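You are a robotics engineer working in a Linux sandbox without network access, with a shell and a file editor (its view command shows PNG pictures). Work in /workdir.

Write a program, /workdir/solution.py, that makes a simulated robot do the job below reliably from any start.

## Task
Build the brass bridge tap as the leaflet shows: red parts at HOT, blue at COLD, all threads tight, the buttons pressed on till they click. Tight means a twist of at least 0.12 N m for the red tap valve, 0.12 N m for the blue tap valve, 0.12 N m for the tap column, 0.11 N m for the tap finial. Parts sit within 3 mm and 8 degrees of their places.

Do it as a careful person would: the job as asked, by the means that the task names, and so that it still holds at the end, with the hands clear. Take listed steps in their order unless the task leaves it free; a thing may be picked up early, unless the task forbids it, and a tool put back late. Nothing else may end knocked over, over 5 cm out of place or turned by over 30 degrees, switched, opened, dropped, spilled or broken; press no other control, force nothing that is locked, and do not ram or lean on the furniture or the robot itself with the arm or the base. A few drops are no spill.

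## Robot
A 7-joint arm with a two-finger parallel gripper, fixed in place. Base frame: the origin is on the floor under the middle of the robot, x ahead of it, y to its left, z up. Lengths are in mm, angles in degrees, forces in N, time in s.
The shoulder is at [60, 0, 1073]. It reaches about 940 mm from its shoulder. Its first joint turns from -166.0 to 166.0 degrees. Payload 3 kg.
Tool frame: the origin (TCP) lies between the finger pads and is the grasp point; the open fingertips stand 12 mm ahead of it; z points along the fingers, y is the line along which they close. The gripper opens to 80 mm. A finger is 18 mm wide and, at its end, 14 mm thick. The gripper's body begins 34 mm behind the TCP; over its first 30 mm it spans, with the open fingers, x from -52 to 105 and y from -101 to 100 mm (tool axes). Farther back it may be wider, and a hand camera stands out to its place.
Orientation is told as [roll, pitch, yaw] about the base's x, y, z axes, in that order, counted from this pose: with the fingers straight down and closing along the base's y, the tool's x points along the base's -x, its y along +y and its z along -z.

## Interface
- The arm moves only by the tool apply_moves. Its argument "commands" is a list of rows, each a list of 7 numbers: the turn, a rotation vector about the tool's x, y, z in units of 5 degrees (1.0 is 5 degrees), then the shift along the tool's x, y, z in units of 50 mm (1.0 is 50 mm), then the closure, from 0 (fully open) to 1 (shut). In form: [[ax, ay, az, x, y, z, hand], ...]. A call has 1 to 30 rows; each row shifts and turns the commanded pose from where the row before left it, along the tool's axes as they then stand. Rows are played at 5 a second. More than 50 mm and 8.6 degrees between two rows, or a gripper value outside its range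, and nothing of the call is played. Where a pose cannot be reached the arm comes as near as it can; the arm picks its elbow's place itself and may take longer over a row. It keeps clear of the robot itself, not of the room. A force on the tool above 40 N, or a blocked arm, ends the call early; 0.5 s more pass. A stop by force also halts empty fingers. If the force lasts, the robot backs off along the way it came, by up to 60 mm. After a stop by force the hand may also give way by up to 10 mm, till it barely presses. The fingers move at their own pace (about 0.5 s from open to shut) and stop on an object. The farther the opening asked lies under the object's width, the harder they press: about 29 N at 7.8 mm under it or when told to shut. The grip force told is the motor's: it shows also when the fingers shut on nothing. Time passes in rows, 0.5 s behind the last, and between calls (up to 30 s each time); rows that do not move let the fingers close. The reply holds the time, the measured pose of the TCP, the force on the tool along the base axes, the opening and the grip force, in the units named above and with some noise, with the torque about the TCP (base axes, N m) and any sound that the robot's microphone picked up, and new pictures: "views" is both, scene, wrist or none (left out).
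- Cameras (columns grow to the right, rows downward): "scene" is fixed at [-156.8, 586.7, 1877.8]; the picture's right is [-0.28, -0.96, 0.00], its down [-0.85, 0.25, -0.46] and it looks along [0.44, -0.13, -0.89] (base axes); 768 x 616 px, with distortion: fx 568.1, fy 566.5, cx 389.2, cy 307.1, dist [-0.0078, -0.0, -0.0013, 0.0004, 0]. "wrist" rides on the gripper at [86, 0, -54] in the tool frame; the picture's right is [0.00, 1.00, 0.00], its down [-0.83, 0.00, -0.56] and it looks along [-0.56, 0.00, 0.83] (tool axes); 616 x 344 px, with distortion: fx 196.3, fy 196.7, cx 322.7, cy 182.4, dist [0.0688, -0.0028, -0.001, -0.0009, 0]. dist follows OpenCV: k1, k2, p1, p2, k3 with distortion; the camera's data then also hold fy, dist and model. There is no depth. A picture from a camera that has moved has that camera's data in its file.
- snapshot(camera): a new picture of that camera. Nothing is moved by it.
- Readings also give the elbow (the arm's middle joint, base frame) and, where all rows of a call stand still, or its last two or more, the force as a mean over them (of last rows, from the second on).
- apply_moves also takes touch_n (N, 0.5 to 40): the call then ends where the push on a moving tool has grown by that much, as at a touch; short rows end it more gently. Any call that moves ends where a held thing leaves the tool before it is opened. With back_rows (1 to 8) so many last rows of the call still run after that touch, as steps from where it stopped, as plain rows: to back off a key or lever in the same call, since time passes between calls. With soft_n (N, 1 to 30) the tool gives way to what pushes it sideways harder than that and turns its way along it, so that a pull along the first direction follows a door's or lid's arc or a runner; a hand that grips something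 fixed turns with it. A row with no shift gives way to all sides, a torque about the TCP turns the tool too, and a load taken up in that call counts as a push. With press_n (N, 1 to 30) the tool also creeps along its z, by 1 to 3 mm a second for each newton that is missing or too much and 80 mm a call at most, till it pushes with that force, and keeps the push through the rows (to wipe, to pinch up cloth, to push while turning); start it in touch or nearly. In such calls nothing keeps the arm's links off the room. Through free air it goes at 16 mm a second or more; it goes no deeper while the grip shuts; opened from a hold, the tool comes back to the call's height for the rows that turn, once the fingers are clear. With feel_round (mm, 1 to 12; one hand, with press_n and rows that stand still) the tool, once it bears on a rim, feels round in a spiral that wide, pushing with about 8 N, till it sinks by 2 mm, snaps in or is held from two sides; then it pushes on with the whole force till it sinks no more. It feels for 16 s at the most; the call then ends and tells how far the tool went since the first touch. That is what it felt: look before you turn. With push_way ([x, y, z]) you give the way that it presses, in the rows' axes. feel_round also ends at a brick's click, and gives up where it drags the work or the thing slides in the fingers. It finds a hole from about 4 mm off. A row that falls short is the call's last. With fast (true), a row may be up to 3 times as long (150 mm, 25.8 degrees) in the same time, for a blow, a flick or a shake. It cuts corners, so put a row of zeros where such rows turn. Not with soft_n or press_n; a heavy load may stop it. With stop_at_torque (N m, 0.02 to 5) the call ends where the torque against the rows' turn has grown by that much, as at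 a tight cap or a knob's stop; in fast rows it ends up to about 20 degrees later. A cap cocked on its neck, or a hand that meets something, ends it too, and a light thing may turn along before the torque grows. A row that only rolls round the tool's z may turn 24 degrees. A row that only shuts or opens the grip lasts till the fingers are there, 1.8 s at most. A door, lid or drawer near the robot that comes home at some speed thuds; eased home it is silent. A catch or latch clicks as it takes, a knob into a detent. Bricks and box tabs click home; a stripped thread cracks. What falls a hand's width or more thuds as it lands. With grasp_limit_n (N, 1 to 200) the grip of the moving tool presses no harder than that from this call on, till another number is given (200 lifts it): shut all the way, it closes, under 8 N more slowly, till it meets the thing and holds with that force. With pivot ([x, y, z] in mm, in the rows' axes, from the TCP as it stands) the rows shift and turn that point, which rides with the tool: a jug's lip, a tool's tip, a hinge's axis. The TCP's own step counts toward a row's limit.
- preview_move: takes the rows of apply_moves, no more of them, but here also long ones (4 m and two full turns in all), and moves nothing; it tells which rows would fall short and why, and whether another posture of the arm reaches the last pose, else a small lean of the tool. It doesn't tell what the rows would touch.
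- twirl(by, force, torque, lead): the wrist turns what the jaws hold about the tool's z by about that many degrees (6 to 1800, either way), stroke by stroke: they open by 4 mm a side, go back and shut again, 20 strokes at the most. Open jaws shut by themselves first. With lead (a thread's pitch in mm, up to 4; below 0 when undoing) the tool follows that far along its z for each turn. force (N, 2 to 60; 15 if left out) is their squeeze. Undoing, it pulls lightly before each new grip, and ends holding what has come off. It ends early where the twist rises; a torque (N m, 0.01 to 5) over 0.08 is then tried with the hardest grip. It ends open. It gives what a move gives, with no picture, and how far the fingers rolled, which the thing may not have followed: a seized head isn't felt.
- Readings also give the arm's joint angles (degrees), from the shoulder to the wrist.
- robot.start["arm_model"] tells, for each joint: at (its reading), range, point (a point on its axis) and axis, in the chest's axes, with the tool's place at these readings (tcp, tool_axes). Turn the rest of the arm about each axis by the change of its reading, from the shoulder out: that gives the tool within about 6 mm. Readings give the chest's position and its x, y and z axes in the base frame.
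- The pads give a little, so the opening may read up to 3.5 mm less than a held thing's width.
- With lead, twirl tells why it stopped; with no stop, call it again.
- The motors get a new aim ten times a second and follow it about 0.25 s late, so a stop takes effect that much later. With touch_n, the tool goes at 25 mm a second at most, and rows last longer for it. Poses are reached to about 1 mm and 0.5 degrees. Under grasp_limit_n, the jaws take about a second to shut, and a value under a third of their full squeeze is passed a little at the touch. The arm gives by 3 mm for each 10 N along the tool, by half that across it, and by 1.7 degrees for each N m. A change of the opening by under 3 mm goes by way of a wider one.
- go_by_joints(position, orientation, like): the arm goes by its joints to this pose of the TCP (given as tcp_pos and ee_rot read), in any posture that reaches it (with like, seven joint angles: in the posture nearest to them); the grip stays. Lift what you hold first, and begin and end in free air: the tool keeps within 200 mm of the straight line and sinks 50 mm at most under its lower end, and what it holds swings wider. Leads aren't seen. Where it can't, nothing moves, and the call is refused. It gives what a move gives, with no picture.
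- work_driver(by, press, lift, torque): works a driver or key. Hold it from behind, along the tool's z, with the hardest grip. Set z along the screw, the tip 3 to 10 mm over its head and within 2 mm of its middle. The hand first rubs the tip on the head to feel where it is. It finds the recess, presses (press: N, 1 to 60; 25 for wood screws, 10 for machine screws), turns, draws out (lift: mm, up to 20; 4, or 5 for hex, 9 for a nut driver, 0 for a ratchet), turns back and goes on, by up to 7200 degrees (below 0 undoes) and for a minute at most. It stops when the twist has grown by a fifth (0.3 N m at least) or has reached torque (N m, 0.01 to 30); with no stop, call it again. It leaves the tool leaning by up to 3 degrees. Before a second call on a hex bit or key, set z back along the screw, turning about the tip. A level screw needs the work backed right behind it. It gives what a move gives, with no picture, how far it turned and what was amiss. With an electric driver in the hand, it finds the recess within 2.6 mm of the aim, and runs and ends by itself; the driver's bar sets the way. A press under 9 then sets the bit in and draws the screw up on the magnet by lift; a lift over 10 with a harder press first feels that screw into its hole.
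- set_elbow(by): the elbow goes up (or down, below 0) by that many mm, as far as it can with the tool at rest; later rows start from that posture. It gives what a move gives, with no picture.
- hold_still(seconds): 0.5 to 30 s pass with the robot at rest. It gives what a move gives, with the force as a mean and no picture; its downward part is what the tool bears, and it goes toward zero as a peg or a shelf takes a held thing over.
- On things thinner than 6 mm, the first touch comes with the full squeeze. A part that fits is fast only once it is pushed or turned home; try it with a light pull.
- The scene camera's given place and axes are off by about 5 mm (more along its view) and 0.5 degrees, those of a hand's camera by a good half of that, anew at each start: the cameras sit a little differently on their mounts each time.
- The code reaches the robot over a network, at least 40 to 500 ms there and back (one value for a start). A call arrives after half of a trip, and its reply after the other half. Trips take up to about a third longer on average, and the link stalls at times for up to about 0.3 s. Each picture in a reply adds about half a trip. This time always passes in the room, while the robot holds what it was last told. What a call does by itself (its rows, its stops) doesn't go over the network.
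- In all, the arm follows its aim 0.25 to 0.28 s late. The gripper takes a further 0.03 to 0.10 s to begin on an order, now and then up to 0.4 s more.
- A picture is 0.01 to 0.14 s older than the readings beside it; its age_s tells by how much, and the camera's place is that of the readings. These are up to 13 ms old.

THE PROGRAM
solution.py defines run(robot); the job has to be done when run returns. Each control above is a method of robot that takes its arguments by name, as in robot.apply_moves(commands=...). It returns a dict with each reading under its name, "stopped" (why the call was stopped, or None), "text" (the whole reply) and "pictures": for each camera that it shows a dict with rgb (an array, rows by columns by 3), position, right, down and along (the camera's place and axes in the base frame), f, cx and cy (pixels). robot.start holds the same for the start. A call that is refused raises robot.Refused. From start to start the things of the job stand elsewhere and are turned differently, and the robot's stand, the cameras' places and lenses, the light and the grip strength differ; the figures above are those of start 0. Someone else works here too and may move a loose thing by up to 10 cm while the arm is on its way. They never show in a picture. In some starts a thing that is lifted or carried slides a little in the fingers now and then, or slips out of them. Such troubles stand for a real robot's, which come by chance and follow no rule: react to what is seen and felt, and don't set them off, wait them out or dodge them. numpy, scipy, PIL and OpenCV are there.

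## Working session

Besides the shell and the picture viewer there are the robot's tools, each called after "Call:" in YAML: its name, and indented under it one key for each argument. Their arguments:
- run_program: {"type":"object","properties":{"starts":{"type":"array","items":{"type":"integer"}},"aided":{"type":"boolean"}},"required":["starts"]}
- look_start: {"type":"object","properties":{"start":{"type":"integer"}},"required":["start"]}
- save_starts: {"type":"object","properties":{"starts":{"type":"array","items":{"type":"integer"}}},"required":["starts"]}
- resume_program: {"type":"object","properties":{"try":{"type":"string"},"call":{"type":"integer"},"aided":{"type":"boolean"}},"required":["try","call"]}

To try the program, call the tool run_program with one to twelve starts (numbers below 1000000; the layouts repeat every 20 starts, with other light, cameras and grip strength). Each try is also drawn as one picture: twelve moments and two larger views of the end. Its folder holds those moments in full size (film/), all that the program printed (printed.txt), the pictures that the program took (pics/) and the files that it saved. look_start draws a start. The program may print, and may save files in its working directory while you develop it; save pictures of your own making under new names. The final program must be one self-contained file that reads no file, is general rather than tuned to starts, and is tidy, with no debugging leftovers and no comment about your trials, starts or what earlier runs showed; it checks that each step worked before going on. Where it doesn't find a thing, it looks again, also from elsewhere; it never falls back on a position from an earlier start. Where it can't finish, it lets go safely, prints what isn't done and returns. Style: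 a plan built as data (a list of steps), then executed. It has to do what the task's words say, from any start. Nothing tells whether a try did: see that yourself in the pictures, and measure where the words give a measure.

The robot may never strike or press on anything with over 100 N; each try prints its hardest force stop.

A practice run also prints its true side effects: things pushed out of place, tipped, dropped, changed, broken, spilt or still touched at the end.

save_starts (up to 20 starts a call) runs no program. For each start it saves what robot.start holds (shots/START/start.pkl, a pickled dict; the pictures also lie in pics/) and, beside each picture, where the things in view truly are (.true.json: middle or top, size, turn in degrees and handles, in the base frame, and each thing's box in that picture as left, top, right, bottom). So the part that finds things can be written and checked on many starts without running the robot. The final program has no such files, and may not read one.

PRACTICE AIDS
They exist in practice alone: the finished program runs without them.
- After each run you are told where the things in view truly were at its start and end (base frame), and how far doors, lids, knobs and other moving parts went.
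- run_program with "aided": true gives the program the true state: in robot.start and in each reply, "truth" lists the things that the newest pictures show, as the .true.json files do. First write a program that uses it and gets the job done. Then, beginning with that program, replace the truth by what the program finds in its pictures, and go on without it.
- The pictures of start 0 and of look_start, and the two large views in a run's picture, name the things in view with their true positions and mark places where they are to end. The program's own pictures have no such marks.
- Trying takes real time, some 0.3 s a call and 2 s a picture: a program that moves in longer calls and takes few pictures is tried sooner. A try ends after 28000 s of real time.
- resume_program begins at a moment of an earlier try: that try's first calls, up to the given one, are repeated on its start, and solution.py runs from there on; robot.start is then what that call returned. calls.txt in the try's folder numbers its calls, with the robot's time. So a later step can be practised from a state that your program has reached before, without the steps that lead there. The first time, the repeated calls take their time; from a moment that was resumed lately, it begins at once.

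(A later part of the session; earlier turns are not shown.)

```bash
cd /workdir && cat src/h_plan.py
```

```text
# ---------------------------------------------------------------- keeping clear

FINGERTIP = 12.3


def box_points(xs, ys, zs, spacing):
    """Points on the faces of a box that is given by its range along each axis."""
    ticks = [np.linspace(low, high, int(np.ceil((high - low) / spacing)) + 1) for low, high in (xs, ys, zs)]
    points = np.array(list(itertools.product(*ticks)))
    return points[np.any((points == points.min(0)) | (points == points.max(0)), axis=1)]


def finger_points(inner, outer):
    """The room that the fingers take while their gap changes between two widths."""
    points = box_points((0, 4), (0, 6), (0, 8), 1) * (4.75, 1 / 6, -5.8) + (-9.5, 0, FINGERTIP)
    thickness = np.clip(10 - 0.55 * points[:, 2], 14.5, 28)
    points[:, 1] = inner / 2 + points[:, 1] * ((outer - inner) / 2 + thickness)
    return np.vstack([points, points * (1, -1, 1)])


HAND_POINTS = np.vstack([box_points((-31, 31), (-101, 101), (-108, -34), 13),
                         box_points((-53, -31), (-26, 26), (-104, -42), 13),
                         box_points((31, 70), (-18, 18), (-110, -72), 13),
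                         box_points((70, 105), (-18, 18), (-95, -48), 13),
                         box_points((-50, 50), (-50, 50), (-240, -108), 25)])
HAND_REACH = 108.0


def hand_points(inner, outer):
    return np.vstack([HAND_POINTS, finger_points(inner, outer)])


class Relief:
    """The heights of things as seen from above, each widened by a margin on demand."""

    def __init__(self, things, floor, middle):
        self.grid = Grid(middle, 720, 1.5)
        self.heights = np.full((self.grid.count, self.grid.count), floor, np.float32)
        for thing in things:
            points = thing.surface.astype(np.float32)
            np.maximum.at(self.heights, self.grid.index(points), points[:, 2])
        self.widened = {}

    def widen(self, margin):
        if margin not in self.widened:
            size = 2 * round(margin / self.grid.cell) + 1
            brush = cv2.getStructuringElement(cv2.MORPH_ELLIPSE if 3 < size < 20 else cv2.MORPH_RECT, (size, size))
            self.widened[margin] = cv2.dilate(self.heights, brush)
        return self.widened[margin]

    def under(self, points, margin):
        return self.widen(margin)[self.grid.index(points)]

    def room(self, points, height=None):
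        """Level distances from points to the nearest thing over a height, or else to any step."""
        closed = self.widen(3)
        plain = self.widen(4.5) - closed < 2 if height is None else closed <= height
        distances = cv2.distanceTransform(plain.astype(np.uint8), cv2.DIST_L2, 5)
        return distances[self.grid.index(points)] * self.grid.cell + 3

    def gaps(self, point_sets, margin):
        """For each set of points, its least height over the relief."""
        return (point_sets[..., 2] - self.under(point_sets, margin)).min(1)

    def clearance(self, poses, points, margin):
        """For each pose, the least height over the relief of some points that ride with it."""
        points = points.astype(np.float32)
        gaps = [np.zeros(0)]
        for first in range(0, len(poses), 200):
            batch = poses[first:first + 200]
            placed = (points @ np.array([pose.R.T for pose in batch], np.float32)
                      + np.array([pose.p for pose in batch], np.float32)[:, None])
            gaps.append(self.gaps(placed, margin))
        return np.concatenate(gaps)


# ---------------------------------------------------------------- planning

NOT_UPRIGHT = 30.0


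@dataclass
class Grasp:
    """The tool's pose in a part's frame, the grip held, and the opening to come down with.

    A grasp that cannot lift its part has a slide: how far to draw it along the table.
    """
    tool: Pose
    grip: Grip
    opening: float
    cost: float = 0.0
    slide: np.ndarray = None


def cheapest_first(options, costs):
    return [options[i] for i in np.argsort(costs, kind="stable")]


def with_lift(pose):
    return [pose, pose.moved(50 * UP)]


def grip_axes(grip, pitches):
    """Tool axes in the part's frame for closing on a grip; at pitch 0 they point down its axis."""
    frame = swing(UP, grip.end - grip.start)
    leaning = [tool_axes(-90, pitch) for pitch in pitches]
    return [spun @ R for spun in (frame @ rot_z(angle) for angle in grip.flats or range(0, 360, 15)) for R in leaning]


def fitting_tools(thing, either_way=False):
    """Tool poses in a part's frame by which it can be fitted.

    One way round, the camera sees the hub of a standing spout. A spout that lies flat is gripped aslant.
    """
    kind, grip, flank = thing.kind, thing.kind.grips[0], spout_flank(thing.pose)
    if kind is not SPOUT:
        return [Pose(kind.held_at, R) for R in grip_axes(grip, [0])]
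    if angle_between(thing.pose.R[2], flank) > 1:
        return [Pose(kind.held_at, tool_axes(yaw)) for yaw in (0, 180)[:1 + either_way]]
    side, along = np.round(flank), unit(grip.end - grip.start)
    across = np.column_stack([-along, np.cross(side, along), -side])
    return [Pose(grip.middle + 5 * side, across @ turn(vec(0, 1, 0), 32))]


def fits_in_hand(points, width, opening):
    """Whether a part, given in the tool's frame, stays off the palm and lets the pads close."""
    x, y, z = points.T
    on_palm = (z < -31.5) & (x > -56) & (x < 34) | (z < -45)
    in_the_way = (np.abs(x) < 8) & (z < FINGERTIP) & (np.abs(y) > width / 2 + 2) & (np.abs(y) < opening / 2 + 30)
    return not (on_palm | in_the_way).any()


def ways_down(kind, held, width, margin):
    """The ways to set down a part that has this pose in the tool's frame, the best first.

    Each has a cost, the tool's direction that then points down, and the TCP's height over the table,
    which the fingers keep off by the margin.
    """
    top = held.R @ kind.rest[2]
    if kind.flips and top[2] > 0:
        top = -top
    angles = np.radians(np.arange(-80, 81, 4))
    downs = np.vstack([-top, np.stack([np.sin(angles), 0 * angles, np.cos(angles)], axis=1)])
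    corners = vec((31, 101, -34), (-53, 26, -42), (105, 18, -48), (-31, 101, -34), (-50, 50, -108))
    tips = vec((9.5, width / 2 + 21, FINGERTIP), (-9.5, width / 2 + 21, FINGERTIP))
    sideways = np.column_stack([downs[:, 0], np.abs(downs[:, 1]), downs[:, 2]])
    hand = np.maximum((sideways @ corners.T).max(1) + 4.5, (sideways @ tips.T).max(1)) + margin
    part = (downs @ held.to_world(kind.shape.hull).T).max(1)
    drop, tilt = np.maximum(hand - part, 0), angle_between(-downs, top)
    upright = tilt < kind.steady
    fall = part - downs @ held.to_world(kind.shape.centre)
    costs = (np.where(upright, 12 * (tilt / kind.steady) ** 2, NOT_UPRIGHT + (fall if kind.topples else tilt) / 3)
             + np.where(drop < np.where(upright, kind.steady / 6 + 1, 6), 1.5 * drop, 500)
             + (angle_between(downs, UP) / 35) ** 2)
    return cheapest_first(list(zip(costs, downs, np.maximum(hand, part))), costs)


class Planner:
    """Finds tool poses that the arm can reach and that keep it clear of what is on the table."""

    def __init__(self, kinematics, world):
        self.kinematics, self.world = kinematics, world
        self.failed = []
        self.used_spots = defaultdict(list)

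    def relief(self, without=(), extra=()):
        things = [thing for thing in self.world.things if thing not in without] + list(extra)
        return Relief(things, self.world.floor, self.world.body.pose.p)

    def reachable(self, poses, relief, spare=5):
        """Which poses the arm reaches with degrees to spare and its forearm clear, save those that keep failing."""
        travel, joints = self.kinematics.solve(poses)
        failures = [sum(np.linalg.norm(pose.p - other.p) < 50 and pose.angle_to(other) < 25 for other in self.failed)
                    for pose in poses]
        return (travel > spare) & (relief.gaps(self.kinematics.forearm(joints), 20) > 10) & np.less(failures, 2)

    def first_reachable(self, options, poses_of, relief):
        """The first of some options all of whose poses are reachable, or None."""
        for first in range(0, len(options), 40):
            batch = options[first:first + 40]
            fine = self.reachable([pose for option in batch for pose in poses_of(option)], relief)
            fine = fine.reshape(len(batch), -1).all(1)
            if fine.any():
                return batch[fine.argmax()]
        return None

    def efforts(self, start, goals):
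        """About how many seconds it takes to get from a pose to each of some others."""
        leans, twists = self.kinematics.leans_and_twists([start, *goals])
        angles = np.hypot(twists - twists[0], np.degrees(np.linalg.norm(leans - leans[0], axis=1)))
        return np.maximum(angles[1:] / 35, [np.linalg.norm(goal.p - start.p) / 200 for goal in goals])

    def route(self, start, goal, openings, held=None):
        """Poses from straight over the start to straight over the goal that pass above everything."""
        length, angle = self.kinematics.span(start, goal)
        rows = max(length / 42, angle / 7)
        shares = np.linspace(0, 1, int(3 * rows) + 2)
        poses = self.kinematics.between(start, goal, shares)
        for pose in poses[1:-1]:
            pose.p += level(self.kinematics.bearing(pose.p)) * max(0, 310 - self.kinematics.distance(pose.p))
        points = np.vstack([hand_points(*openings)] + ([held.surface[::7]] if held else []))
        relief, forearm = self.relief(), self.kinematics.forearm(self.kinematics.solve(poses)[1])
        lift = np.maximum(16 - relief.clearance(poses, points, 13), 10 - relief.gaps(forearm, 20))
        apart = np.maximum(np.abs(shares[:, None] - shares) * rows - 0.6, 0)
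        lift = np.maximum((lift - 35 * apart).max(1), 0)
        return [pose.moved(height * UP) for pose, height in zip(poses, lift)]

    def vantage(self, place, distance, near, unlike=()):
        """A handy pose from which the hand camera sees a place, and from another side than before."""
        relief = self.relief()
        axes = [near.R] + [self.kinematics.facing(place, twist, outward)
                           for twist in range(-90, 200, 30) for outward in (0, 20, 40)]
        rays = unit(vec((-0.45, 0, 1), (-0.45, 0.55, 1), (-0.45, -0.55, 1), (-0.27, 0, 1), (-0.8, 0, 1)))
        poses, costs = [], []
        for R, ray, stretch in itertools.product(axes, rays, (1, 1.3, 1.7)):
            sight = R @ ray
            if sight[2] < -0.6:
                line = place - sight * np.arange(35, stretch * distance, 8)[:, None]
                hidden = np.any(line[:, 2] < relief.under(line, 7))
                alike = sum(max(0, 42 - angle_between(sight, place - pose.to_world(CAMERA_PLACE))) for pose in unlike)
                poses.append(Pose(place - sight * stretch * distance - R @ CAMERA_PLACE, R))
                costs.append(8 * hidden + alike / 4 + 12 * (stretch - 1))
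        poses = cheapest_first(poses, costs + self.efforts(near, poses))
        return self.first_reachable(self.in_free_air(poses, relief), lambda pose: [pose], relief)

    def in_free_air(self, poses, relief):
        return list(itertools.compress(poses, relief.clearance(poses, hand_points(OPEN_WIDE, OPEN_WIDE), 13) > 18))

    def clear_grasps(self, thing, grip, tools, relief, most_lift):
        """Grasps from tool poses in a part's frame, each raised till it touches nothing else."""
        up = thing.pose.R[2]
        tools = [tool for tool in tools if up @ tool.axis < -0.35 and abs(up @ tool.R[:, 1]) < 0.6]
        poses = [thing.pose @ tool for tool in tools]
        palm = relief.clearance(poses, HAND_POINTS, 7) - 4
        grasps = []
        for play, margin, cost in ((14, 4.5, 0), (9, 3, 3), (5, 1.5, 10)):
            opening = max(grip.width, grip.clear_width) + play
            fingers = relief.clearance(poses, finger_points(grip.width + 2 * margin, opening), margin) - 1.5
            lifts = np.maximum(-np.minimum(palm, fingers), 0)
            for i in np.flatnonzero(lifts < most_lift):
                tool = tools[i].moved(lifts[i] * up)
                covered = grip.covered(tool)
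                if covered > 3 and fits_in_hand(tool.to_local(thing.shape.points[::5]), grip.width, opening):
                    grasps.append(Grasp(tool, grip, opening, cost + 1.5 * max(8 - covered, 0)))
        return grasps

    def best_grasp(self, thing, grasps, near, relief):
        efforts = self.efforts(near, [thing.pose @ grasp.tool for grasp in grasps])
        grasps = cheapest_first(grasps, efforts + [grasp.cost for grasp in grasps])
        return self.first_reachable(grasps, lambda grasp: with_lift(thing.pose @ grasp.tool), relief)

    def fitting_grasp(self, thing, near, relief, either_way=True, places=()):
        """A grasp by which a part can be fitted; places are poses that it must then be able to take."""
        grasps = self.clear_grasps(thing, thing.kind.grips[0], fitting_tools(thing, either_way), relief, 2.0)
        if places:
            grasps = [grasp for grasp in grasps
                      if self.reachable([place @ grasp.tool for place in places], relief).all()]
        return self.best_grasp(thing, grasps, near, relief)

    def shifting_grasp(self, thing, near, relief):
        """A grasp by which a part can be set down elsewhere, as nearly upright as may be."""
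        best = None
        for aside in (0, 3.5, 7):
            grasps = [best] if best else []
            for rank, grip in enumerate(thing.kind.grips):
                tools = [Pose(grip.middle - R @ vec(x, 0, depth), R)
                         for R in grip_axes(grip, range(-180, 180, 8)) for x in {-aside, aside} for depth in (1, 6)]
                for grasp in self.clear_grasps(thing, grip, tools, relief, 16):
                    pose = thing.pose @ grasp.tool
                    grasp.cost += (ways_down(thing.kind, grasp.tool.inverse(), grip.width, 3)[0][0] + rank + aside / 3
                                   + (angle_between(pose.axis, -UP) / 35) ** 2 + 25 * pose.R[2, 1] ** 2)
                    grasps += [grasp] * int(grasp.cost < 400)
            best = self.best_grasp(thing, grasps, near, relief)
            if best and best.cost < 10:
                break
        return best

    def sliding_grasp(self, spout, near, relief):
        """A grasp on the spout's hub, with the shortest clear way to where the spout can be lifted."""
        tools = [Pose(SPOUT_HUB.middle - R[:, 2], R) for R in grip_axes(SPOUT_HUB, (-10, 0, 10))]
        grasps = sorted(self.clear_grasps(spout, SPOUT_HUB, tools, relief, 16), key=lambda grasp: grasp.cost)
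        known_table, ways = cKDTree(self.world.bare_spots), []
        for direction in range(0, 360, 4):
            line = [spout.pose.moved(length * level(direction)) for length in range(0, 330, 12)]
            clear = np.cumprod(relief.clearance(line, SPOUT.shape.points[::11], 4.5) > -3).sum()
            ways += [line[:count] for count in range(3, clear + 1)]
        for way in sorted(ways, key=len):
            ends = [Thing(SPOUT, pose) for pose in way[-2:]]
            if known_table.query(ends[1].centre)[0] < 70 and all(self.fitting_grasp(end, near, relief) for end in ends):
                for grasp in grasps:
                    tools = [pose @ grasp.tool for pose in way]
                    hand = hand_points(SPOUT_HUB.width, grasp.opening)
                    if relief.clearance(tools, hand, 4.5).min() > 1 and self.reachable(tools, relief).all():
                        return replace(grasp, slide=way[-1].p - spout.pose.p)
        return None

    def moving_grasp(self, thing, near, relief):
        """The best grasp of any sort by which to get a part away from where it is."""
        return (self.fitting_grasp(thing, near, relief) or self.shifting_grasp(thing, near, relief)
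                or (self.sliding_grasp(thing, near, relief) if thing.kind is SPOUT else None))

    def free_spots(self, kind, near, relief, shunned):
        """Bare places on the table within easy reach, the handiest first, with a cost for each."""
        spots, floor = self.world.bare_spots, self.world.floor
        distances = self.kinematics.distance(spots)
        room = relief.room(spots) * (np.abs(relief.under(spots, 3) - spots[:, 2]) < 1.5)
        costs = (np.linalg.norm(spots - near.p, axis=1) / 100 + np.maximum(np.abs(distances - 550) - 110, 0) / 8
                 + np.maximum(kind.shape.radius + 35 - room, 0) / 3
                 + np.maximum(HAND_REACH + 25 - relief.room(spots, floor + 50), 0) / 8)
        for other in self.world.loose if kind.topples else []:
            costs += np.maximum(HAND_REACH + 25 - np.linalg.norm(spots - other.centre, axis=1), 0) / 15
        for other in shunned:
            costs += np.maximum(HAND_REACH + 60 - np.linalg.norm(spots - other.centre, axis=1), 0) / 4
        for spot in self.used_spots[kind]:
            costs += 12 * (np.linalg.norm((spots - spot)[:, :2], axis=1) < 40)
        order = [i for i in np.argsort(costs) if room[i] > min(kind.shape.radius, 30) + 12][:60]
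        return spots[order], costs[order]

    def next_tool(self, held, tool, upright):
        """The pose in which the hand will take up again what it sets down, counted from the tool's."""
        thing, kind = Thing(held.kind, tool @ held.pose), held.kind
        floor = thing.surface[:, 2].min()
        if upright or kind is SPOUT:
            thing = thing.rested(kind.rest[2] if upright else spout_flank(thing.pose), floor)
            return tool.inverse() @ min((thing.pose @ grasp for grasp in fitting_tools(thing)), key=tool.angle_to)
        grasp = kind.topples and self.shifting_grasp(thing, tool, Relief([], floor, thing.centre))
        return tool.inverse() @ thing.pose @ grasp.tool if grasp else Pose()

    def putting_pose(self, held, width, near, reserved, shunned=()):
        """Where the tool sets the held part down on a free spot, away from things yet to come."""
        relief = self.relief(extra=reserved)
        spots, spot_costs = self.free_spots(held.kind, near, relief, shunned)
        for cost, down, height in ways_down(held.kind, held.pose, width, 1)[:12:2]:
            axes = turns(np.outer(range(0, 360, 20), UP)) @ swing(DOWNWARD @ down, -UP) @ DOWNWARD
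            poses = [Pose(spot - (R @ held.centre) * (1, 1, 0) + height * UP, R) for spot in spots for R in axes]
            costs = np.repeat(spot_costs, len(axes)) + self.efforts(near, poses)
            under = relief.under(np.array([pose.to_world(held.surface[::9]) for pose in poses]), 7)
            fine = ((np.abs(under - np.repeat(spots[:, 2:], len(axes), axis=0)).max(1) < 1.5)
                    & (relief.clearance(poses, HAND_POINTS, 7) > 4)
                    & (relief.clearance(poses, finger_points(width, width + 12), 4.5) > 0.5))
            again = self.next_tool(held, poses[costs.argmin()], cost < NOT_UPRIGHT)
            tools = [pose @ again for pose in poses]
            reachable = self.reachable([end for tool in tools for end in with_lift(tool)], relief, spare=15)
            costs += 40 * ((relief.clearance(tools, HAND_POINTS, 10) < 3.5) | ~reachable.reshape(-1, 2).all(1))
            poses = cheapest_first(list(itertools.compress(poses, fine)), costs[fine])
            pose = self.first_reachable(poses, with_lift, relief)
            if pose:
                self.used_spots[held.kind].append(pose.to_world(held.centre))
                return pose
        return None
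```

```bash
cd /workdir && cat src/k_job.py
```

```text
# ---------------------------------------------------------------- the job

TWISTS = (0.2, 0.2, 0.2, 0.2, 0.17, 0.15, 0.15)
LEAST_TWIST = 0.145
STROKE = 140
DRAG = 24.0
HOT, MIDDLE, COLD = -POST_SPACING, 0.0, POST_SPACING


@dataclass(eq=False)
class Step:
    """A part and its post, with the heights of its foot over the table.

    The part first meets the tap at entry and stays on by itself below safe. The hand takes it down
    to release, and it ends at home, or seems to by up to rise. It is screwed in if it has a lead.
    If its turn matters, it has a yaw, and a play by which it may miss that.
    """
    kind: Kind
    post: float
    entry: float
    safe: float
    release: float
    home: float
    rise: float = 2.6
    lead: float = 0.0
    yaw: float = None
    play: float = 4.0
    clicks: bool = False

    def __str__(self):
        place = {HOT: "HOT", MIDDLE: "the middle post", COLD: "COLD"}[self.post]
        return f"{self.kind.name} at {place}"

    @property
    def falls(self):
        """Whether the part goes the last of its way by its weight."""
        return self.release > self.home and not self.lead

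    def pose(self, body, height, spin=0.0):
        return body.pose @ Pose((self.post, 0, height), rot_z((self.yaw or 0) + spin))


# The finial drags the spout clockwise as it gets tight, and comes loose if the spout is turned back.
# So the spout is first set ahead by DRAG, and comes up again at the end to be turned the rest of the way.
SPOUT_STEP = Step(SPOUT, MIDDLE, entry=210, safe=170, release=154, home=155, rise=6, yaw=-90, play=1.5)
PLAN = [
    Step(SEAT, HOT, entry=90, safe=88, release=86.6, home=68),
    Step(SEAT, COLD, entry=90, safe=88, release=86.6, home=68),
    Step(RED_VALVE, HOT, entry=90, safe=89.3, release=88, home=82.3, lead=2.0),
    Step(BLUE_VALVE, COLD, entry=90, safe=89.3, release=88, home=82.3, lead=2.0),
    Step(COVER, HOT, entry=140, safe=110, release=90, home=90),
    Step(COVER, COLD, entry=140, safe=110, release=90, home=90),
    Step(HANDLE, HOT, entry=140, safe=128, release=117, home=117, yaw=0),
    Step(HANDLE, COLD, entry=140, safe=128, release=117, home=117, yaw=0),
    Step(RED_BUTTON, HOT, entry=140, safe=136.5, release=133, home=133, clicks=True),
    Step(BLUE_BUTTON, COLD, entry=140, safe=136.5, release=133, home=133, clicks=True),
    Step(COLUMN, MIDDLE, entry=90, safe=89.3, release=88, home=82.3, lead=2.0),
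    Step(SEAL, MIDDLE, entry=210, safe=203, release=168, home=145.3),
    SPOUT_STEP,
    Step(SEAL, MIDDLE, entry=210, safe=203, release=191, home=192.3, rise=3.5),
    Step(FINIAL, MIDDLE, entry=210, safe=209.3, release=208, home=200.8, lead=1.25),
    SPOUT_STEP,
]


class Builder:
    """Carries out the steps of a plan one by one."""

    def __init__(self, hand, plan):
        self.hand, self.arm, self.world, self.planner = hand, hand.arm, hand.world, hand.planner
        self.plan = plan
        self.placed = {}
        self.begun, self.fast, self.done = set(), set(), set()
        self.shifts = Counter()

    def build(self):
        for step in self.plan:
            self.carry_out(step)
        for _ in range(4):
            disturbed = self.disturbed()
            if not disturbed:
                return
            for step in disturbed:
                with suppress(Impasse):
                    self.carry_out(step)

    def carry_out(self, step):
        """Works at a step till a look at its post shows that it is done."""
        for _ in range(16):
            try:
                if self.hand.held:
                    self.hand.put_down(self.coming())
                if step in self.begun and self.examine(step):
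                    return
                if self.hand.lost_at is not None:
                    self.hand.look_about(self.hand.lost_at)
                if step in self.placed:
                    self.retake(step)
                else:
                    self.make_room(step)
                    self.fetch(step)
                    self.insert(step)
                self.fasten(step)
                if self.confirm(step, [self.withdraw(step)]):
                    return
            except Setback as setback:
                print(f"{step}: {setback}")
        raise Impasse(f"the {step} does not come right")

    def over(self, step):
        """The steps whose parts go onto the same post, over a step's own."""
        return [other for other in self.plan if other.post == step.post and other.home > step.home]

    def covered(self, step):
        return any(other in self.placed for other in self.over(step))

    def ahead(self, step):
        """How far a part is to be set ahead of its yaw, for a nut over it that is yet to be tightened."""
        pending = any(other.lead and other not in self.fast for other in self.over(step))
        return DRAG if pending and step.yaw is not None else 0.0

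    def spins(self, step, pose):
        """How far a part is turned about its post, and the nearest turn with which it is right."""
        spin = pose.yaw - self.world.body.pose.yaw - (step.yaw or 0)
        return spin, spin if step.yaw is None else spin - wrap(spin - self.ahead(step), step.kind.period)

    # Getting hold of a part

    def coming(self, until=None):
        """The parts that the plan will add before a step, or in all, in their places."""
        steps = self.plan[:self.plan.index(until)] if until else self.plan
        return [Thing(step.kind, step.pose(self.world.body, step.home, spin)) for step in steps
                if step not in self.placed for spin in {0, self.ahead(step)}]

    def in_the_way(self, thing, step):
        """Whether the hand would hit a loose part while it works at a post."""
        palm = step.pose(self.world.body, step.home).to_world(step.kind.held_at) + 28 * UP
        offsets = thing.surface - palm
        near = np.linalg.norm(offsets[:, :2], axis=1) < HAND_REACH + 10
        return thing.kind is not step.kind and np.any(near & (offsets[:, 2] > 0))

    def gets_shut_in(self, thing):
        """Whether the growing tap would keep the hand from a loose part, or crowd one that is easily moved."""
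        coming = self.coming([step for step in self.plan if step.kind is thing.kind][-1])
        if not coming or not thing.near(self.world.body.centre, 250):
            return False
        if not thing.kind.topples and not any(within(25, thing.centre, self.planner.used_spots[thing.kind])):
            margin = 55 * level(heading(thing.centre - self.world.body.centre))
            coming += [Thing(part.kind, part.pose.moved(margin)) for part in coming if part.kind in (COLUMN, SPOUT)]
        return not self.planner.fitting_grasp(thing, self.arm.pose, self.planner.relief(self.world.loose, coming))

    def make_room(self, step):
        for _ in range(6):
            awkward = [thing for thing in self.world.loose if self.shifts[thing.kind] < 3 * thing.kind.count
                       and (self.in_the_way(thing, step) or self.gets_shut_in(thing))]
            if not awkward:
                return
            self.shifts[awkward[0].kind] += 1
            thing = self.hand.inspect(awkward[0])
            if thing:
                self.shift(thing)

    def fitting_grasp(self, thing):
        return self.planner.fitting_grasp(thing, self.arm.pose, self.planner.relief([thing]), either_way=False)

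    def fetch(self, step):
        """Takes a part in the grasp for fitting it, first setting it down better if need be."""
        for _ in range(6):
            options = [(thing, self.fitting_grasp(thing)) for thing in self.hand.search(step.kind)]
            costs = [(grasp.cost if grasp else 20) - 20 * thing.clarity for thing, grasp in options]
            thing, grasp = cheapest_first(options, costs)[0]
            thing = self.hand.inspect(thing, grasp and thing.pose @ grasp.tool)
            if thing:
                grasp = self.fitting_grasp(thing)
                if grasp:
                    return self.hand.pick(thing, grasp)
                self.shift(thing)
        raise Setback(f"the {step.kind.name} cannot be got hold of")

    def shift(self, thing, blocked=()):
        """Sets an inspected part down on a free spot, or else a neighbour that keeps the hand from it."""
        hand, planner = self.hand, self.planner

        def grasp_without(neighbours):
            return planner.moving_grasp(thing, self.arm.pose, planner.relief([thing, *neighbours]))
        grasp = grasp_without([])
        if grasp and grasp.slide is not None:
            return hand.slide(thing, grasp)
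        if grasp:
            hand.pick(thing, grasp)
            return hand.put_down(self.coming(), blocked)
        blockers = [other for other in self.world.loose if other is not thing and other not in blocked
                    and other.near(thing.centre, HAND_REACH + 2 * thing.shape.radius)]
        if len(blocked) > 1 or not grasp_without(blockers):
            raise Setback(f"there is no way to grasp the {thing.kind.name}")
        for other in sorted(blockers, key=lambda other: -np.linalg.norm(other.centre - thing.centre)):
            if grasp_without([rest for rest in blockers if rest is not other]):
                blockers.remove(other)
        blocker = hand.inspect(blockers[0])
        if blocker:
            self.shift(blocker, [*blocked, thing])

    # Bringing it onto its post

    def tool_for(self, step, height, spin):
        return step.pose(self.world.body, height, spin) @ self.hand.held.pose.inverse()

    def foot_height(self):
        return self.hand.carried().pose.p[2] - self.world.floor

    def choose_spin(self, step):
        """The held part's turn on its post that suits the arm, keeps the hand clear and is right if it can be."""
        planner, relief = self.planner, self.planner.relief()
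        spins = np.arange(0, 360, 15) + self.ahead(step)
        spins = spins[relief.clearance([self.tool_for(step, step.release, spin) for spin in spins], HAND_POINTS, 5) > 0]
        costs = planner.efforts(self.arm.pose, [self.tool_for(step, step.entry, spin) for spin in spins])
        if step.yaw is not None:
            costs += np.abs(wrap(spins - self.ahead(step), step.kind.period))

        def poses(spin):
            stroke = [self.tool_for(step, step.release, spin - angle) for angle in range(0, STROKE + 1, 35)]
            return [self.tool_for(step, step.entry + 22, spin), *stroke[:None if step.lead else 1]]
        spin = planner.first_reachable(cheapest_first(spins, costs), poses, relief)
        if spin is None:
            raise Setback("the arm cannot bring it to its post like this")
        return spin

    def aim(self, step):
        """Holds the part just over its post, by a fresh look at both; gives its spin."""
        hand, arm = self.hand, self.arm
        tap_found = False
        for _ in range(4):
            spin = self.choose_spin(step)
            hover = self.tool_for(step, step.entry + 22, spin)
            hand.travel(hover, rest=1)
            view = arm.look()
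            hand.measure_held(view)
            if not (tap_found or self.world.track_tap([view], [hand.carried()])):
                hand.find_tap()
                tap_found = True
                continue
            better = self.tool_for(step, step.entry + 22, spin)
            if np.linalg.norm(better.p - hover.p) < 6 and better.angle_to(hover) < 6:
                over = self.tool_for(step, step.entry + 4, spin)
                hand.check(arm.go(over, pace=6, touch_n=4))
                arm.settle(over)
                return spin
        raise Setback("it cannot be lined up with its post")

    def lower(self, step, spin, feel=True):
        """Takes the held part down its post; tells whether it may then be let go."""
        hand, arm = self.hand, self.arm
        goal = self.tool_for(step, step.release - (1 if step.falls else 5), spin)
        goal.p[2] = max(goal.p[2], self.world.floor + RIM_HEIGHT + FINGERTIP + 1)
        unhindered = arm.go(goal, pace=2.5, touch_n=5)
        hand.check()
        if unhindered:
            return step.falls
        if self.foot_height() > step.release + 1.3 and (feel or self.foot_height() < step.entry - 4):
            arm.play([], rest=10, press_n=5, feel_round=3, push_way=(-arm.pose.R[2]).round(3).tolist())
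            hand.check()
            if step.lead and "it sank" in arm.stopped:
                return self.foot_height() < step.entry + 1
        return self.foot_height() < step.safe

    def insert(self, step):
        self.begun.add(step)
        self.arm.heard.clear()
        for attempt in range(3):
            spin = self.aim(step)
            if self.lower(step, spin, feel=attempt > 0):
                return self.note(step, step.pose(self.world.body, step.home, spin))
            self.hand.check(self.arm.go(self.arm.pose.moved((step.entry + 8 - self.foot_height()) * UP), pace=4))
        raise Setback("it does not go onto its post")

    def retake(self, step):
        """Grips a part that sits wrong on its post, and turns and pushes it home."""
        hand, arm, part = self.hand, self.arm, self.placed[step]
        spin, right = self.spins(step, part.pose)
        if right > spin + 2.5:
            self.fast -= {other for other in self.over(step) if other.lead}
            spin, right = self.spins(step, part.pose)
        relief = self.planner.relief([part, *map(self.placed.get, self.over(step))])
        for share in (1, 0.5, 0.25):
            spins = np.linspace(spin, spin + share * (right - spin), int(abs(right - spin) / 5) + 2)
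            places = [step.pose(self.world.body, step.release, angle) for angle in spins]
            grasp = self.planner.fitting_grasp(part, arm.pose, relief, places=places)
            if grasp:
                break
        else:
            raise Setback("it cannot be gripped on its post")
        hand.close_on(part, grasp)
        try:
            if step.lead and step in self.fast:
                self.fast.remove(step)
                arm.call("twirl", by=-720, force=30, torque=2 * max(TWISTS), lead=-step.lead)
                raise Setback("it was tight before it was home")
            arm.go(*[self.tool_for(step, self.foot_height(), angle) for angle in spins], pace=3, touch_n=7)
            part.pose = hand.carried().pose
            arm.heard.clear()
            if not self.covered(step):
                self.lower(step, spins[-1])
        except Setback:
            hand.let_go()
            raise

    # Making it fast

    def fasten(self, step):
        """Screws the held part in or presses it on, if it needs that, and opens the fingers."""
        arm = self.arm
        self.hand.held = None
        if step.lead:
            return self.tighten(step)
        for force in (8, 18) if step.clicks else ():
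            if "snap" not in arm.heard:
                arm.play([], rest=12, press_n=force)
        if "snap" in arm.heard:
            self.fast.add(step)
        arm.grip(arm.opening + 9)

    def tighten(self, step):
        """Screws a part home, with all the twist that the pads can give it before they slip."""
        arm = self.arm
        for twist in TWISTS:
            arm.call("twirl", by=1800, force=round(400 / step.kind.grips[0].width), torque=twist, lead=step.lead)
            arm.width = arm.opening
            slipped_at = re.search(r"at about (\d+\.\d+)", arm.stopped)
            if "rose to the torque" in arm.stopped or slipped_at and float(slipped_at[1]) > LEAST_TWIST:
                return self.fast.add(step)
        raise Setback("it does not get tight")

    def withdraw(self, step):
        """Draws the fingers off a part, rises from its post and takes a look."""
        free = self.arm.pose.moved(-28 * self.arm.pose.axis)
        rise = max(step.entry + 50 - (free.p[2] - self.world.floor), 2)
        self.hand.check(self.arm.go(free, free.moved(rise * UP), pace=14, rest=1))
        return self.arm.look()

    # Checking

    def note(self, step, pose):
        """Keeps in mind where a step's part sits on the tap, or with no pose that it is not there."""
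        if step in self.placed:
            self.world.tap.remove(self.placed.pop(step))
        if pose is not None:
            self.placed[step] = Thing(step.kind, pose)
            self.world.tap.append(self.placed[step])

    def gauge(self, step, views):
        """The pose in which the views show a step's part on its post, or None.

        A single view does not tell a turn far from the one that the part was left with.
        """
        world, kind, part = self.world, step.kind, self.placed.get(step)
        others = [thing for thing in world.tap if thing is not part]
        spin = self.spins(step, part.pose)[0] if part else 0
        turned = [0] if step.yaw is None else range(0, kind.period, 6) if len(views) > 1 else (0, -6, 6)
        poses = [step.pose(world.body, height, spin + angle) for height in np.arange(step.home, step.entry + 3, 3.5)
                 for angle in turned]
        world.explain(views, [])
        score, pose = find_on_post(kind, poses, views, others, step.yaw is not None)
        stands_out = kind in (SPOUT, SEAT, SEAL, *BUTTONS)
        if score < (0.6 if stands_out else 0.8) - 0.15 * bool(part):
            in_bore = kind is SEAT and shows_in_bore(poses[0].at(kind.shape.high[2]), views, world.body)
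            return poses[0] if in_bore else None
        if self.covered(step):
            pose = step.pose(world.body, step.home, self.spins(step, pose)[0])
        return best_turn(Thing(kind, pose), views) if kind is SPOUT else pose

    def is_right(self, step, pose):
        spin, right = self.spins(step, pose)
        turned_right = abs(spin - right) < step.play + self.ahead(step) / 4
        low_enough = pose.p[2] - self.world.floor < (step.release if step.falls else step.home) + step.rise
        fast_enough = step in self.fast or not (step.lead or step.clicks)
        return turned_right and low_enough and fast_enough and pose.tilt < 6

    def confirm(self, step, views, final=False):
        """Whether the views show a step as done. Only final ones may tell that its part is gone."""
        pose = self.gauge(step, views) if self.world.track_tap(views) or final else None
        if pose is not None or final:
            self.note(step, pose)
        self.done.discard(step)
        if pose is not None and self.is_right(step, pose):
            self.done.add(step)
        return step in self.done

    def examine(self, step):
        """Looks closely at a post from two sides; tells whether the step is done."""
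        hand, world = self.hand, self.world
        for attempt in range(2):
            place = step.pose(world.body, max(step.home, RIM_HEIGHT)).to_world(step.kind.shape.centre)
            views = hand.look_round(place, 125 + 1.2 * step.kind.shape.radius)
            if attempt or world.track_tap(views):
                break
            hand.find_tap()
        if not self.confirm(step, views, final=True) and step not in self.placed:
            self.begun.discard(step)
            self.fast.discard(step)
            hand.lost_at = place if hand.lost_at is None else hand.lost_at
        return step in self.done

    def disturbed(self):
        """Takes a last look at the parts that can turn or come off; gives the steps that need work."""
        views = self.hand.look_round(self.world.body.pose.at(160), 260)
        return [step for step in dict.fromkeys(self.plan)
                if (step.yaw is not None or not self.over(step)) and not self.confirm(step, views)]

    def undone(self):
        return [step for step in dict.fromkeys(self.plan) if step not in self.done or self.ahead(step)]

    def stand_clear(self):
        """Sets down what is still held and takes the hand up out of the way."""
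        hand, arm = self.hand, self.arm
        try:
            if hand.held:
                hand.put_down([])
        except Setback:
            arm.go(arm.pose.moved((self.world.floor - arm.pose.p[2]) * UP), pace=4, touch_n=3)
            hand.let_go()
        arm.go(arm.pose.moved(max(self.world.floor + FREE_AIR - arm.pose.p[2], 0) * UP), pace=20)


def run(robot):
    arm = Arm(robot)
    hand = first_look(arm)
    if hand is None:
        print("Not done: the tap body was not found, so no part is fitted.")
        return
    builder = Builder(hand, PLAN)
    try:
        builder.build()
    except (Setback, Impasse) as trouble:
        print(f"Giving up: {trouble}")
    finally:
        builder.stand_clear()
        undone = ", ".join(map(str, builder.undone()))
        print(f"Not done: {undone}" if undone else "The tap is built.")
```

```bash
cd /workdir && cat src/i_hand.py src/g_arm.py
```

```text
# ---------------------------------------------------------------- looking, picking and putting down

TABLE_REACH = 650.0
SWEEP_HEIGHT = 360.0
FREE_AIR = 340.0
# Arcs to look from: radius, the wrist's twist, its outward tip, and bearings from the tap's.
SWEEP = [(470, 0, -18, (-50, -25, 0, 25, 50)), (660, 175, 25, (-39, -13, 13, 39))]
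WIDER_SWEEP = [(600, 175, 30, (-52, -26, 0, 26, 52)), (430, 0, -35, (-62, -37, -12, 12, 37, 62))]


class Hand:
    """Looks, picks up and puts down, keeping the world up to date as it does."""

    def __init__(self, arm, world):
        self.arm, self.world = arm, world
        self.planner = Planner(arm.kinematics, world)
        self.held = None
        self.held_width = 0.0
        self.lost_at = None
        self.checked = []

    def carried(self):
        """The held part, where it is in the room."""
        return Thing(self.held.kind, self.arm.pose @ self.held.pose)

    def go_over(self, goal, rest=0, width=None):
        """Goes to a pose over everything in the way, feeling its way down; tells whether it was in reach.

        The fingers go to a new width only once they are up.
        """
        arm = self.arm
        width = arm.width if width is None else width
        route = self.planner.route(arm.pose, goal, sorted((arm.opening, width)), self.held)
        rises, sinks = route[0].p[2] > arm.pose.p[2] + 10, route[-1].p[2] > goal.p[2] + 12
        arrived = not rises or arm.go(route[0], pace=25)
        if arrived:
            arm.width = width
            arrived = (arm.go(*route[1:-1], route[-1] if sinks else goal, rest=0 if sinks else rest)
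                       and (not sinks or arm.go(goal, pace=10, rest=rest, touch_n=6)))
        self.check()
        if not arrived:
            self.planner.failed.append(goal)
        self.check(not arm.stopped)
        return arrived

    def unwind(self):
        """Goes up into free air, and there takes up the elbow-up posture anew."""
        arm, kinematics = self.arm, self.arm.kinematics
        middle = vec(*kinematics.shoulder[:2], self.world.floor + FREE_AIR)
        near, central = (middle + 460 * level(kinematics.bearing(pose.p)) for pose in (arm.pose, self.world.body.pose))
        self.go_over(Pose(near, arm.pose.R))
        if arm.pose.p[2] > middle[2] - 25:
            arm.go_by_joints(Pose(central, kinematics.facing(central, 45)))
            self.check(not arm.stopped)

    def travel(self, goal, rest=0, width=None, within=0.0):
        """Goes to a pose, or to within some mm of it; if the arm falls short, again from a fresh posture."""
        for retry in (False, True):
            if retry:
                self.unwind()
            if self.go_over(goal, rest, width) or np.linalg.norm(self.arm.pose.p - goal.p) < within:
                return
        self.check(False)

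    def check(self, arrived=True):
        if self.held and ("left the tool" in self.arm.stopped or self.arm.opening < self.held_width - 6):
            name, self.held, self.lost_at = self.held.kind.name, None, self.arm.pose.p
            raise Setback(f"the {name} slipped out of the fingers")
        if not arrived:
            raise Setback(f"a move ended early: {self.arm.stopped or 'out of reach'}")

    def look_from(self, pose, within=15.0):
        if pose is None:
            raise Setback("there is no pose to look from")
        if self.arm.wound_up and not self.held:
            self.unwind()
        self.travel(pose, rest=1, width=None if self.held else OPEN_WIDE, within=within)
        view = self.arm.look()
        if self.held:
            view.explain(self.carried(), 4)
        return view

    def look_round(self, place, distance, near=None, before=()):
        """Two views of a place from sides that no view before had, the second one handy for a pose."""
        tools = [view.tool for view in before]
        first = self.planner.vantage(place, distance, near or self.arm.pose, tools)
        second = first and self.planner.vantage(place, distance, first, [*tools, first])
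        if near and second:
            first, second = second, first
        return [self.look_from(first), self.look_from(second)]

    def sweep(self, arcs=SWEEP):
        """Pictures from high over the table, along arcs round the robot's stand."""
        kinematics, views = self.arm.kinematics, []
        middle = vec(*kinematics.shoulder[:2], self.world.floor + SWEEP_HEIGHT)
        for radius, twist, outward, bearings in arcs:
            eyes = [middle + radius * level(kinematics.bearing(self.world.body.pose.p) + b) for b in bearings]
            axes = [kinematics.facing(eye, twist, outward) for eye in eyes]
            poses = [Pose(eye - R @ CAMERA_PLACE, R) for eye, R in zip(eyes, axes)]
            to_first, to_last = self.planner.efforts(self.arm.pose, [poses[0], poses[-1]])
            views += [self.look_from(pose, within=np.inf) for pose in poses[::1 if to_first < to_last else -1]]
        return views

    def find_tap(self):
        """Finds the tap again after it has been moved."""
        world = self.world
        for distance in (260, 340):
            views = self.look_round(world.body.pose.at(60), distance)
            if world.track_tap(views):
                return
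            before = world.body.pose
            world.move_tap(face_labels(spot_body(views, Grid(before.p, 280, 4.0), world.floor)[1], views))
            if world.track_tap(views):
                return
            world.move_tap(before)
        raise Setback("the tap body is not to be seen")

    def review(self, views, place, reach):
        """Brings the parts round a place up to date, after making sure of the tap."""
        agreement, area = self.world.tap_agreement(views)
        if area > 2000 and agreement < 0.3:
            self.find_tap()
        self.world.find_parts(views, place, reach)

    def inspect(self, thing, near=None):
        """Takes a close look at a loose part, and another if it is unclear; gives the part, or None if it is gone."""
        views = []
        for _ in range(3):
            place = thing.centre
            views += self.look_round(place, 135 + 1.3 * thing.shape.radius, near, views)
            self.review(views, place, 50 + thing.shape.radius)
            alike = [other for other in self.world.loose if other.kind is thing.kind and other.near(place, 130)]
            if not alike:
                return self.look_about(place)
            thing = min(alike, key=lambda other: np.linalg.norm(other.centre - place))
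            if np.linalg.norm(thing.centre - place) > 30:
                views = []
            elif thing.clarity > 0.26 or len(views) > 2:
                break
        return thing

    def check_oddities(self, views, place, reach):
        """While some part is missing, looks closely at what stands out in some views, new places first."""
        places = self.world.oddities(views, place, reach) if self.world.missing() else []
        for spot in sorted(places, key=lambda spot: sum(within(25, spot, self.checked)))[:5]:
            self.checked.append(spot)
            if self.world.missing():
                with suppress(Setback):
                    self.review(self.look_round(spot, 155), spot, 50)

    def scour(self, views, place, reach):
        self.review(views, place, reach)
        self.check_oddities(views, place, reach)

    def look_about(self, place):
        """Looks over the table round a place where a part was lost."""
        place, self.lost_at = vec(*place[:2], self.world.floor + 10), None
        self.scour(self.look_round(place, 270), place, 170)

    def search(self, kind):
        """The loose parts of a kind, after a search all over the table if none is known."""
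        for arcs in [SWEEP, WIDER_SWEEP] * 2 + [None]:
            found = [thing for thing in self.world.loose if thing.kind is kind]
            if found:
                return found
            if arcs:
                self.scour(self.sweep(arcs), self.world.body.pose.p, TABLE_REACH)
        raise Impasse(f"no {kind.name} is to be seen")

    def measure_held(self, view):
        """Corrects the held part's pose by a picture: it may have slid down, and a long one swung.

        The pads fix its place across them, so what the fit finds there is the camera's error.
        """
        part, hinge = self.carried(), view.tool.R[:, 1]
        down = unit(hinge * hinge[2] - UP)
        ways = np.array([np.r_[hinge, 0, 0, 0], np.r_[down, 0, 0, 0],
                         np.r_[np.radians(np.cross(hinge, part.centre - view.tool.at(4))), hinge],
                         np.r_[np.cross(hinge, down), 0, 0, 0]])
        ways = ways[:2 + (part.shape.radius > 28) + (part.kind is SPOUT)]
        ranges = [(-0.6, 0, 0.6), range(-5, 10), np.linspace(-12, 12, 21), range(-3, 4)]
        steps = np.array(list(itertools.product(*ranges[:len(ways)])))
        motions, centre = steps @ ways, part.centre
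        poses = [part.pose.turned(R, centre).moved(shift) for R, shift in zip(turns(motions[:, 3:]), motions[:, :3])]
        scores = edge_shares(part, view, poses) - 0.004 * np.abs(steps).sum(1)
        options = [(pose, ways.T) for pose in [part.pose, *cheapest_first(poses, -scores)[:5]]]
        things, merits = Witnesses([view], centre).rate(part.kind, options, by_colour=part.kind is not SPOUT)
        merits[0] += 0.04
        best = things[merits.argmax()]
        self.held.pose = view.tool.inverse() @ best.pose.moved(hinge * dot(hinge, centre - best.centre))

    def close_on(self, thing, grasp):
        """Comes down on a part and grips it."""
        arm, pose = self.arm, thing.pose @ grasp.tool
        way_in = unit(pose.axis - UP)
        self.travel(pose.moved(-way_in * 30), width=grasp.opening)
        if arm.go(pose.moved(-way_in * 8), pace=8, touch_n=4) and arm.go(pose, pace=4, touch_n=4):
            arm.settle(pose, within=0.8, tries=1)
        arrived = np.linalg.norm(arm.pose.p - pose.p) < 3
        planned = grasp.tool.inverse()
        held = planned.moved(((arm.pose.inverse() @ thing.pose).p - planned.p) * (1, 0, 1))
        if arrived:
            arm.grip(0)
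        if not (arrived and -grasp.grip.slack < arm.opening - grasp.grip.width < 3.5):
            trouble = f"closed to {arm.opening:.0f} mm on" if arrived else "met something on the way to"
            self.planner.failed.append(pose)
            self.lost_at = thing.centre
            arm.grip(grasp.opening)
            raise Setback(f"the fingers {trouble} the {thing.kind.name}")
        self.held, self.held_width = Thing(thing.kind, held), arm.opening

    def pick(self, thing, grasp):
        self.close_on(thing, grasp)
        self.world.loose.remove(thing)
        self.check(self.arm.go(self.arm.pose.moved(45 * UP), pace=12))

    def slide(self, thing, grasp):
        """Draws a part along the table."""
        arm = self.arm
        self.close_on(thing, grasp)
        arm.go(arm.pose.moved(grasp.slide), pace=5, touch_n=8)
        thing.pose = self.carried().pose
        self.let_go()

    def let_go(self, play=11.0):
        """Opens the fingers and draws them off."""
        arm = self.arm
        self.held = None
        arm.grip(min(arm.opening + play, OPEN_WIDE))
        arm.go(arm.pose.moved(unit(UP - arm.pose.axis) * 28), pace=10)

    def put_down(self, reserved, shunned=()):
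        """Sets the held part on a free spot, as nearly upright as it can be."""
        arm = self.arm
        self.measure_held(arm.look())
        pose = self.planner.putting_pose(self.held, self.held_width, arm.pose, reserved, shunned)
        if pose is None:
            raise Setback(f"there is no free spot for the {self.held.kind.name}")
        self.travel(pose.moved(18 * UP))
        arm.go(pose.moved(-1.5 * UP), pace=2.5, touch_n=2.5)
        self.check()
        self.world.loose.append(self.carried())
        self.let_go()
# ---------------------------------------------------------------- the arm

DOWNWARD = np.diag([-1.0, 1.0, -1.0])
OPEN_WIDE = 80.0
STRETCHED_ELBOW = 28.0
CAMERA_PLACE = vec(86, 0, -54)


def tool_axes(yaw, lean=0.0):
    """Fingers down, turned by yaw; a positive lean swings them away from the camera's side."""
    return rot_z(yaw) @ turn(vec(0, 1, 0), -lean) @ DOWNWARD


class Kinematics:
    """The arm's joints as robot.start describes them, for judging poses before going there."""

    def __init__(self, start):
        model = start["arm_model"]
        chest = Pose(start["chest position"], np.array(start["chest axes"]).T)
        self.rest = np.array(model["at"], float)
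        self.limits = np.array(model["range"], float)
        self.points = chest.to_world(model["point"])
        self.axes = unit(np.array(model["axis"]) @ chest.R.T)
        self.tool = chest @ Pose(model["tcp"], np.array(model["tool_axes"]).T)
        self.shoulder = self.points[0]

    def bearing(self, point):
        return heading(point - self.shoulder)

    def distance(self, point):
        return np.linalg.norm((point - self.shoulder)[..., :2], axis=-1)

    def facing(self, point, twist, outward=0.0, lean=0.0):
        """Tool axes over a point: twisted from the outward direction, and tipped to point outward."""
        bearing = self.bearing(point)
        return turn(np.cross(level(bearing), UP), outward) @ tool_axes(bearing + twist, lean)

    def leans_and_twists(self, poses):
        """Splits tool poses into leans (rotation vectors) and the wrist's twists from outward."""
        axes = np.array([pose.R for pose in poses])
        leans = unit(np.cross(-UP, axes[:, :, 2])) * np.radians(angle_between(axes[:, :, 2], -UP))[:, None]
        yaws = heading(-Rotation.from_rotvec(-leans).apply(axes[:, :, 0]))
        return leans, wrap(yaws - self.bearing(np.array([pose.p for pose in poses])) - 45) + 45

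    def between(self, a, b, shares):
        """Poses on the straight way from a to b, with the wrist kept off its end stop."""
        (lean_a, lean_b), (twist_a, twist_b) = self.leans_and_twists([a, b])
        shares = np.asarray(shares, float)[:, None]
        yaws = self.bearing(a.p) + twist_a + shares * (wrap(self.bearing(b.p) - self.bearing(a.p)) + twist_b - twist_a)
        axes = Rotation.from_rotvec(lean_a + (lean_b - lean_a) * shares).as_matrix() @ turns(yaws * UP) @ DOWNWARD
        return [Pose(p, R) for p, R in zip(a.p + (b.p - a.p) * shares, axes)]

    def span(self, a, b):
        """Length in mm and turn in degrees of the way from a to b."""
        poses = self.between(a, b, np.linspace(0, 1, 5))
        return np.linalg.norm(b.p - a.p), sum(p.angle_to(q) for p, q in zip(poses[:-1], poses[1:]))

    def forward(self, joints):
        R = np.tile(np.eye(3), (len(joints), 1, 1))
        shift = np.zeros((len(joints), 3))
        points, axes = [], []
        for point, axis, angles in zip(self.points, self.axes, (joints - self.rest).T):
            points.append(R @ point + shift)
            axes.append(R @ axis)
            R = R @ Rotation.from_rotvec(angles[:, None] * axis, degrees=True).as_matrix()
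            shift = points[-1] - R @ point
        return R @ self.tool.p + shift, R @ self.tool.R, np.stack(points, 1), np.stack(axes, 1)

    def solve(self, poses):
        """With the elbow up: the tightest joint's spare travel in degrees, and the joints' angles."""
        want_p, want_R = np.array([p.p for p in poses]), np.array([p.R for p in poses])
        joints = np.tile(vec(0, 15, 0, 95, 0, 70, 0), (len(poses), 1))
        joints[:, 0], joints[:, 6] = self.bearing(want_p), -self.leans_and_twists(poses)[1]
        moving = [0, 1, 3, 4, 5, 6]
        for _ in range(22):
            p, R, points, axes = self.forward(joints)
            twist = Rotation.from_matrix(want_R @ R.transpose(0, 2, 1)).as_rotvec()
            error = np.hstack([want_p - p, twist * 300])
            jacobian = np.dstack([np.cross(axes, p[:, None] - points), axes * 300])[:, moving]
            normal = jacobian @ jacobian.transpose(0, 2, 1) + 100 * np.eye(6)
            step = np.degrees(np.linalg.solve(normal, jacobian @ error[..., None]))[..., 0]
            joints[:, moving] += step / np.maximum(np.abs(step).max(1, keepdims=True) / 20, 1)
            joints[:, 3] = np.maximum(joints[:, 3], STRETCHED_ELBOW)
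        spare = np.minimum(joints - self.limits[:, 0], self.limits[:, 1] - joints)
        spare[:, 3] = np.minimum(spare[:, 3], joints[:, 3] - STRETCHED_ELBOW)
        spare[:, 5] = np.minimum(spare[:, 5], joints[:, 5])
        return np.where(np.linalg.norm(error, axis=1) < 2, spare.min(1), -1.0), joints

    def forearm(self, joints):
        """Points on the underside of the forearm, which bulges to one side at the wrist."""
        _, _, points, axes = self.forward(joints)
        elbow, wrist = points[:, 3], points[:, 5]
        bulge = np.linspace(wrist + 82 * axes[:, 5], wrist + 220 * unit(elbow - wrist), 6, axis=1)
        spine = np.hstack([np.linspace(elbow, wrist, 9, axis=1), bulge])
        return (spine[:, :, None] + 55 * spread_directions(40)[18:]).reshape(len(joints), -1, 3)


class Setback(Exception):
    """Something did not work out, and is worth another try."""


class Impasse(Exception):
    """The job cannot be taken any further."""


class Arm:
    """Moves the tool along poses, and keeps the newest readings and the sounds heard."""

    def __init__(self, robot):
        self.robot = robot
        self.kinematics = Kinematics(robot.start)
        self.camera = Camera()
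        self.heard = set()
        self._take(robot.start)
        self.width = OPEN_WIDE

    def _take(self, reply):
        self.reply = reply
        turned = Rotation.from_euler("xyz", reply["ee_rot"], degrees=True).as_matrix()
        self.pose = Pose(reply["tcp_pos"], turned @ DOWNWARD)
        self.opening = reply["gripper_width"]
        self.stopped = reply["stopped"] or ""
        for line in reply["text"].splitlines():
            if line.startswith("heard:"):
                self.heard.update(line.replace(",", " ").split()[1:])

    def call(self, name, **arguments):
        try:
            self._take(getattr(self.robot, name)(**arguments))
        except self.robot.Refused as refusal:
            raise Setback(f"{name} was refused: {refusal}") from refusal

    def play(self, poses, rest=0, **options):
        """Sends one row a pose and then resting rows; tells whether all of them were played."""
        closure = float(np.clip(1 - self.width / OPEN_WIDE, 0, 1))
        rows = []
        for before, after in zip([self.pose, *poses], poses):
            step = before.inverse() @ after
            spin = Rotation.from_matrix(step.R).as_rotvec(degrees=True)
            rows.append(np.round([*spin / 5, *step.p / 50, closure], 6).tolist())
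        rows += [[0.0] * 6 + [closure]] * rest
        for first in range(0, len(rows), 30):
            self.call("apply_moves", commands=rows[first:first + 30], **options)
            if self.stopped or "out of reach" in self.reply["text"]:
                return False
        return True

    def go(self, *waypoints, pace=42.0, rest=0, **options):
        """Goes through the waypoints at pace mm a row at most, easing out of and into rest."""
        path = [self.pose, *waypoints]
        legs = [self.kinematics.span(a, b) for a, b in zip(path[:-1], path[1:])]
        marks = np.cumsum([0] + [max(length / pace, angle / 7.0, 1e-6) for length, angle in legs])
        eased = marks[-1] > 1.5
        strides = np.ones(int(np.ceil(marks[-1] + eased)))
        strides[[0, -1]] = 0.5
        stations = np.interp(np.cumsum(strides) / strides.sum() * marks[-1], marks, np.arange(len(path)))
        legs = np.minimum(stations.astype(int), len(waypoints) - 1)
        poses = [self.kinematics.between(path[leg], path[leg + 1], [station - leg])[0]
                 for leg, station in zip(legs, stations)]
        return self.play(poses, rest, **options)

    @property
    def wound_up(self):
        """Whether the upper arm has rolled far from the elbow-up posture that the planning counts on."""
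        return abs(self.reply["joint angles"][2]) > 45

    def go_by_joints(self, goal):
        angles = Rotation.from_matrix(goal.R @ DOWNWARD.T).as_euler("xyz", degrees=True)
        self.call("go_by_joints", position=goal.p.tolist(), orientation=angles.tolist(),
                  like=self.kinematics.solve([goal])[1][0].tolist())

    def settle(self, goal, within=0.55, tries=3):
        """Corrects what the joints' friction has left of a move."""
        for _ in range(tries):
            if np.linalg.norm((goal.p - self.pose.p) * (1, 1, 0.4)) < within and self.pose.angle_to(goal) < 0.5:
                return
            self.go(goal, pace=5, rest=1)

    def grip(self, width, **options):
        self.width = width
        self.play([], rest=2, **options)

    def look(self):
        return View(self.robot.snapshot(camera="wrist")["pictures"]["wrist"], self.camera, self.pose, self.opening)

    def overview(self):
        return View(self.robot.snapshot(camera="scene")["pictures"]["scene"], Camera())
```

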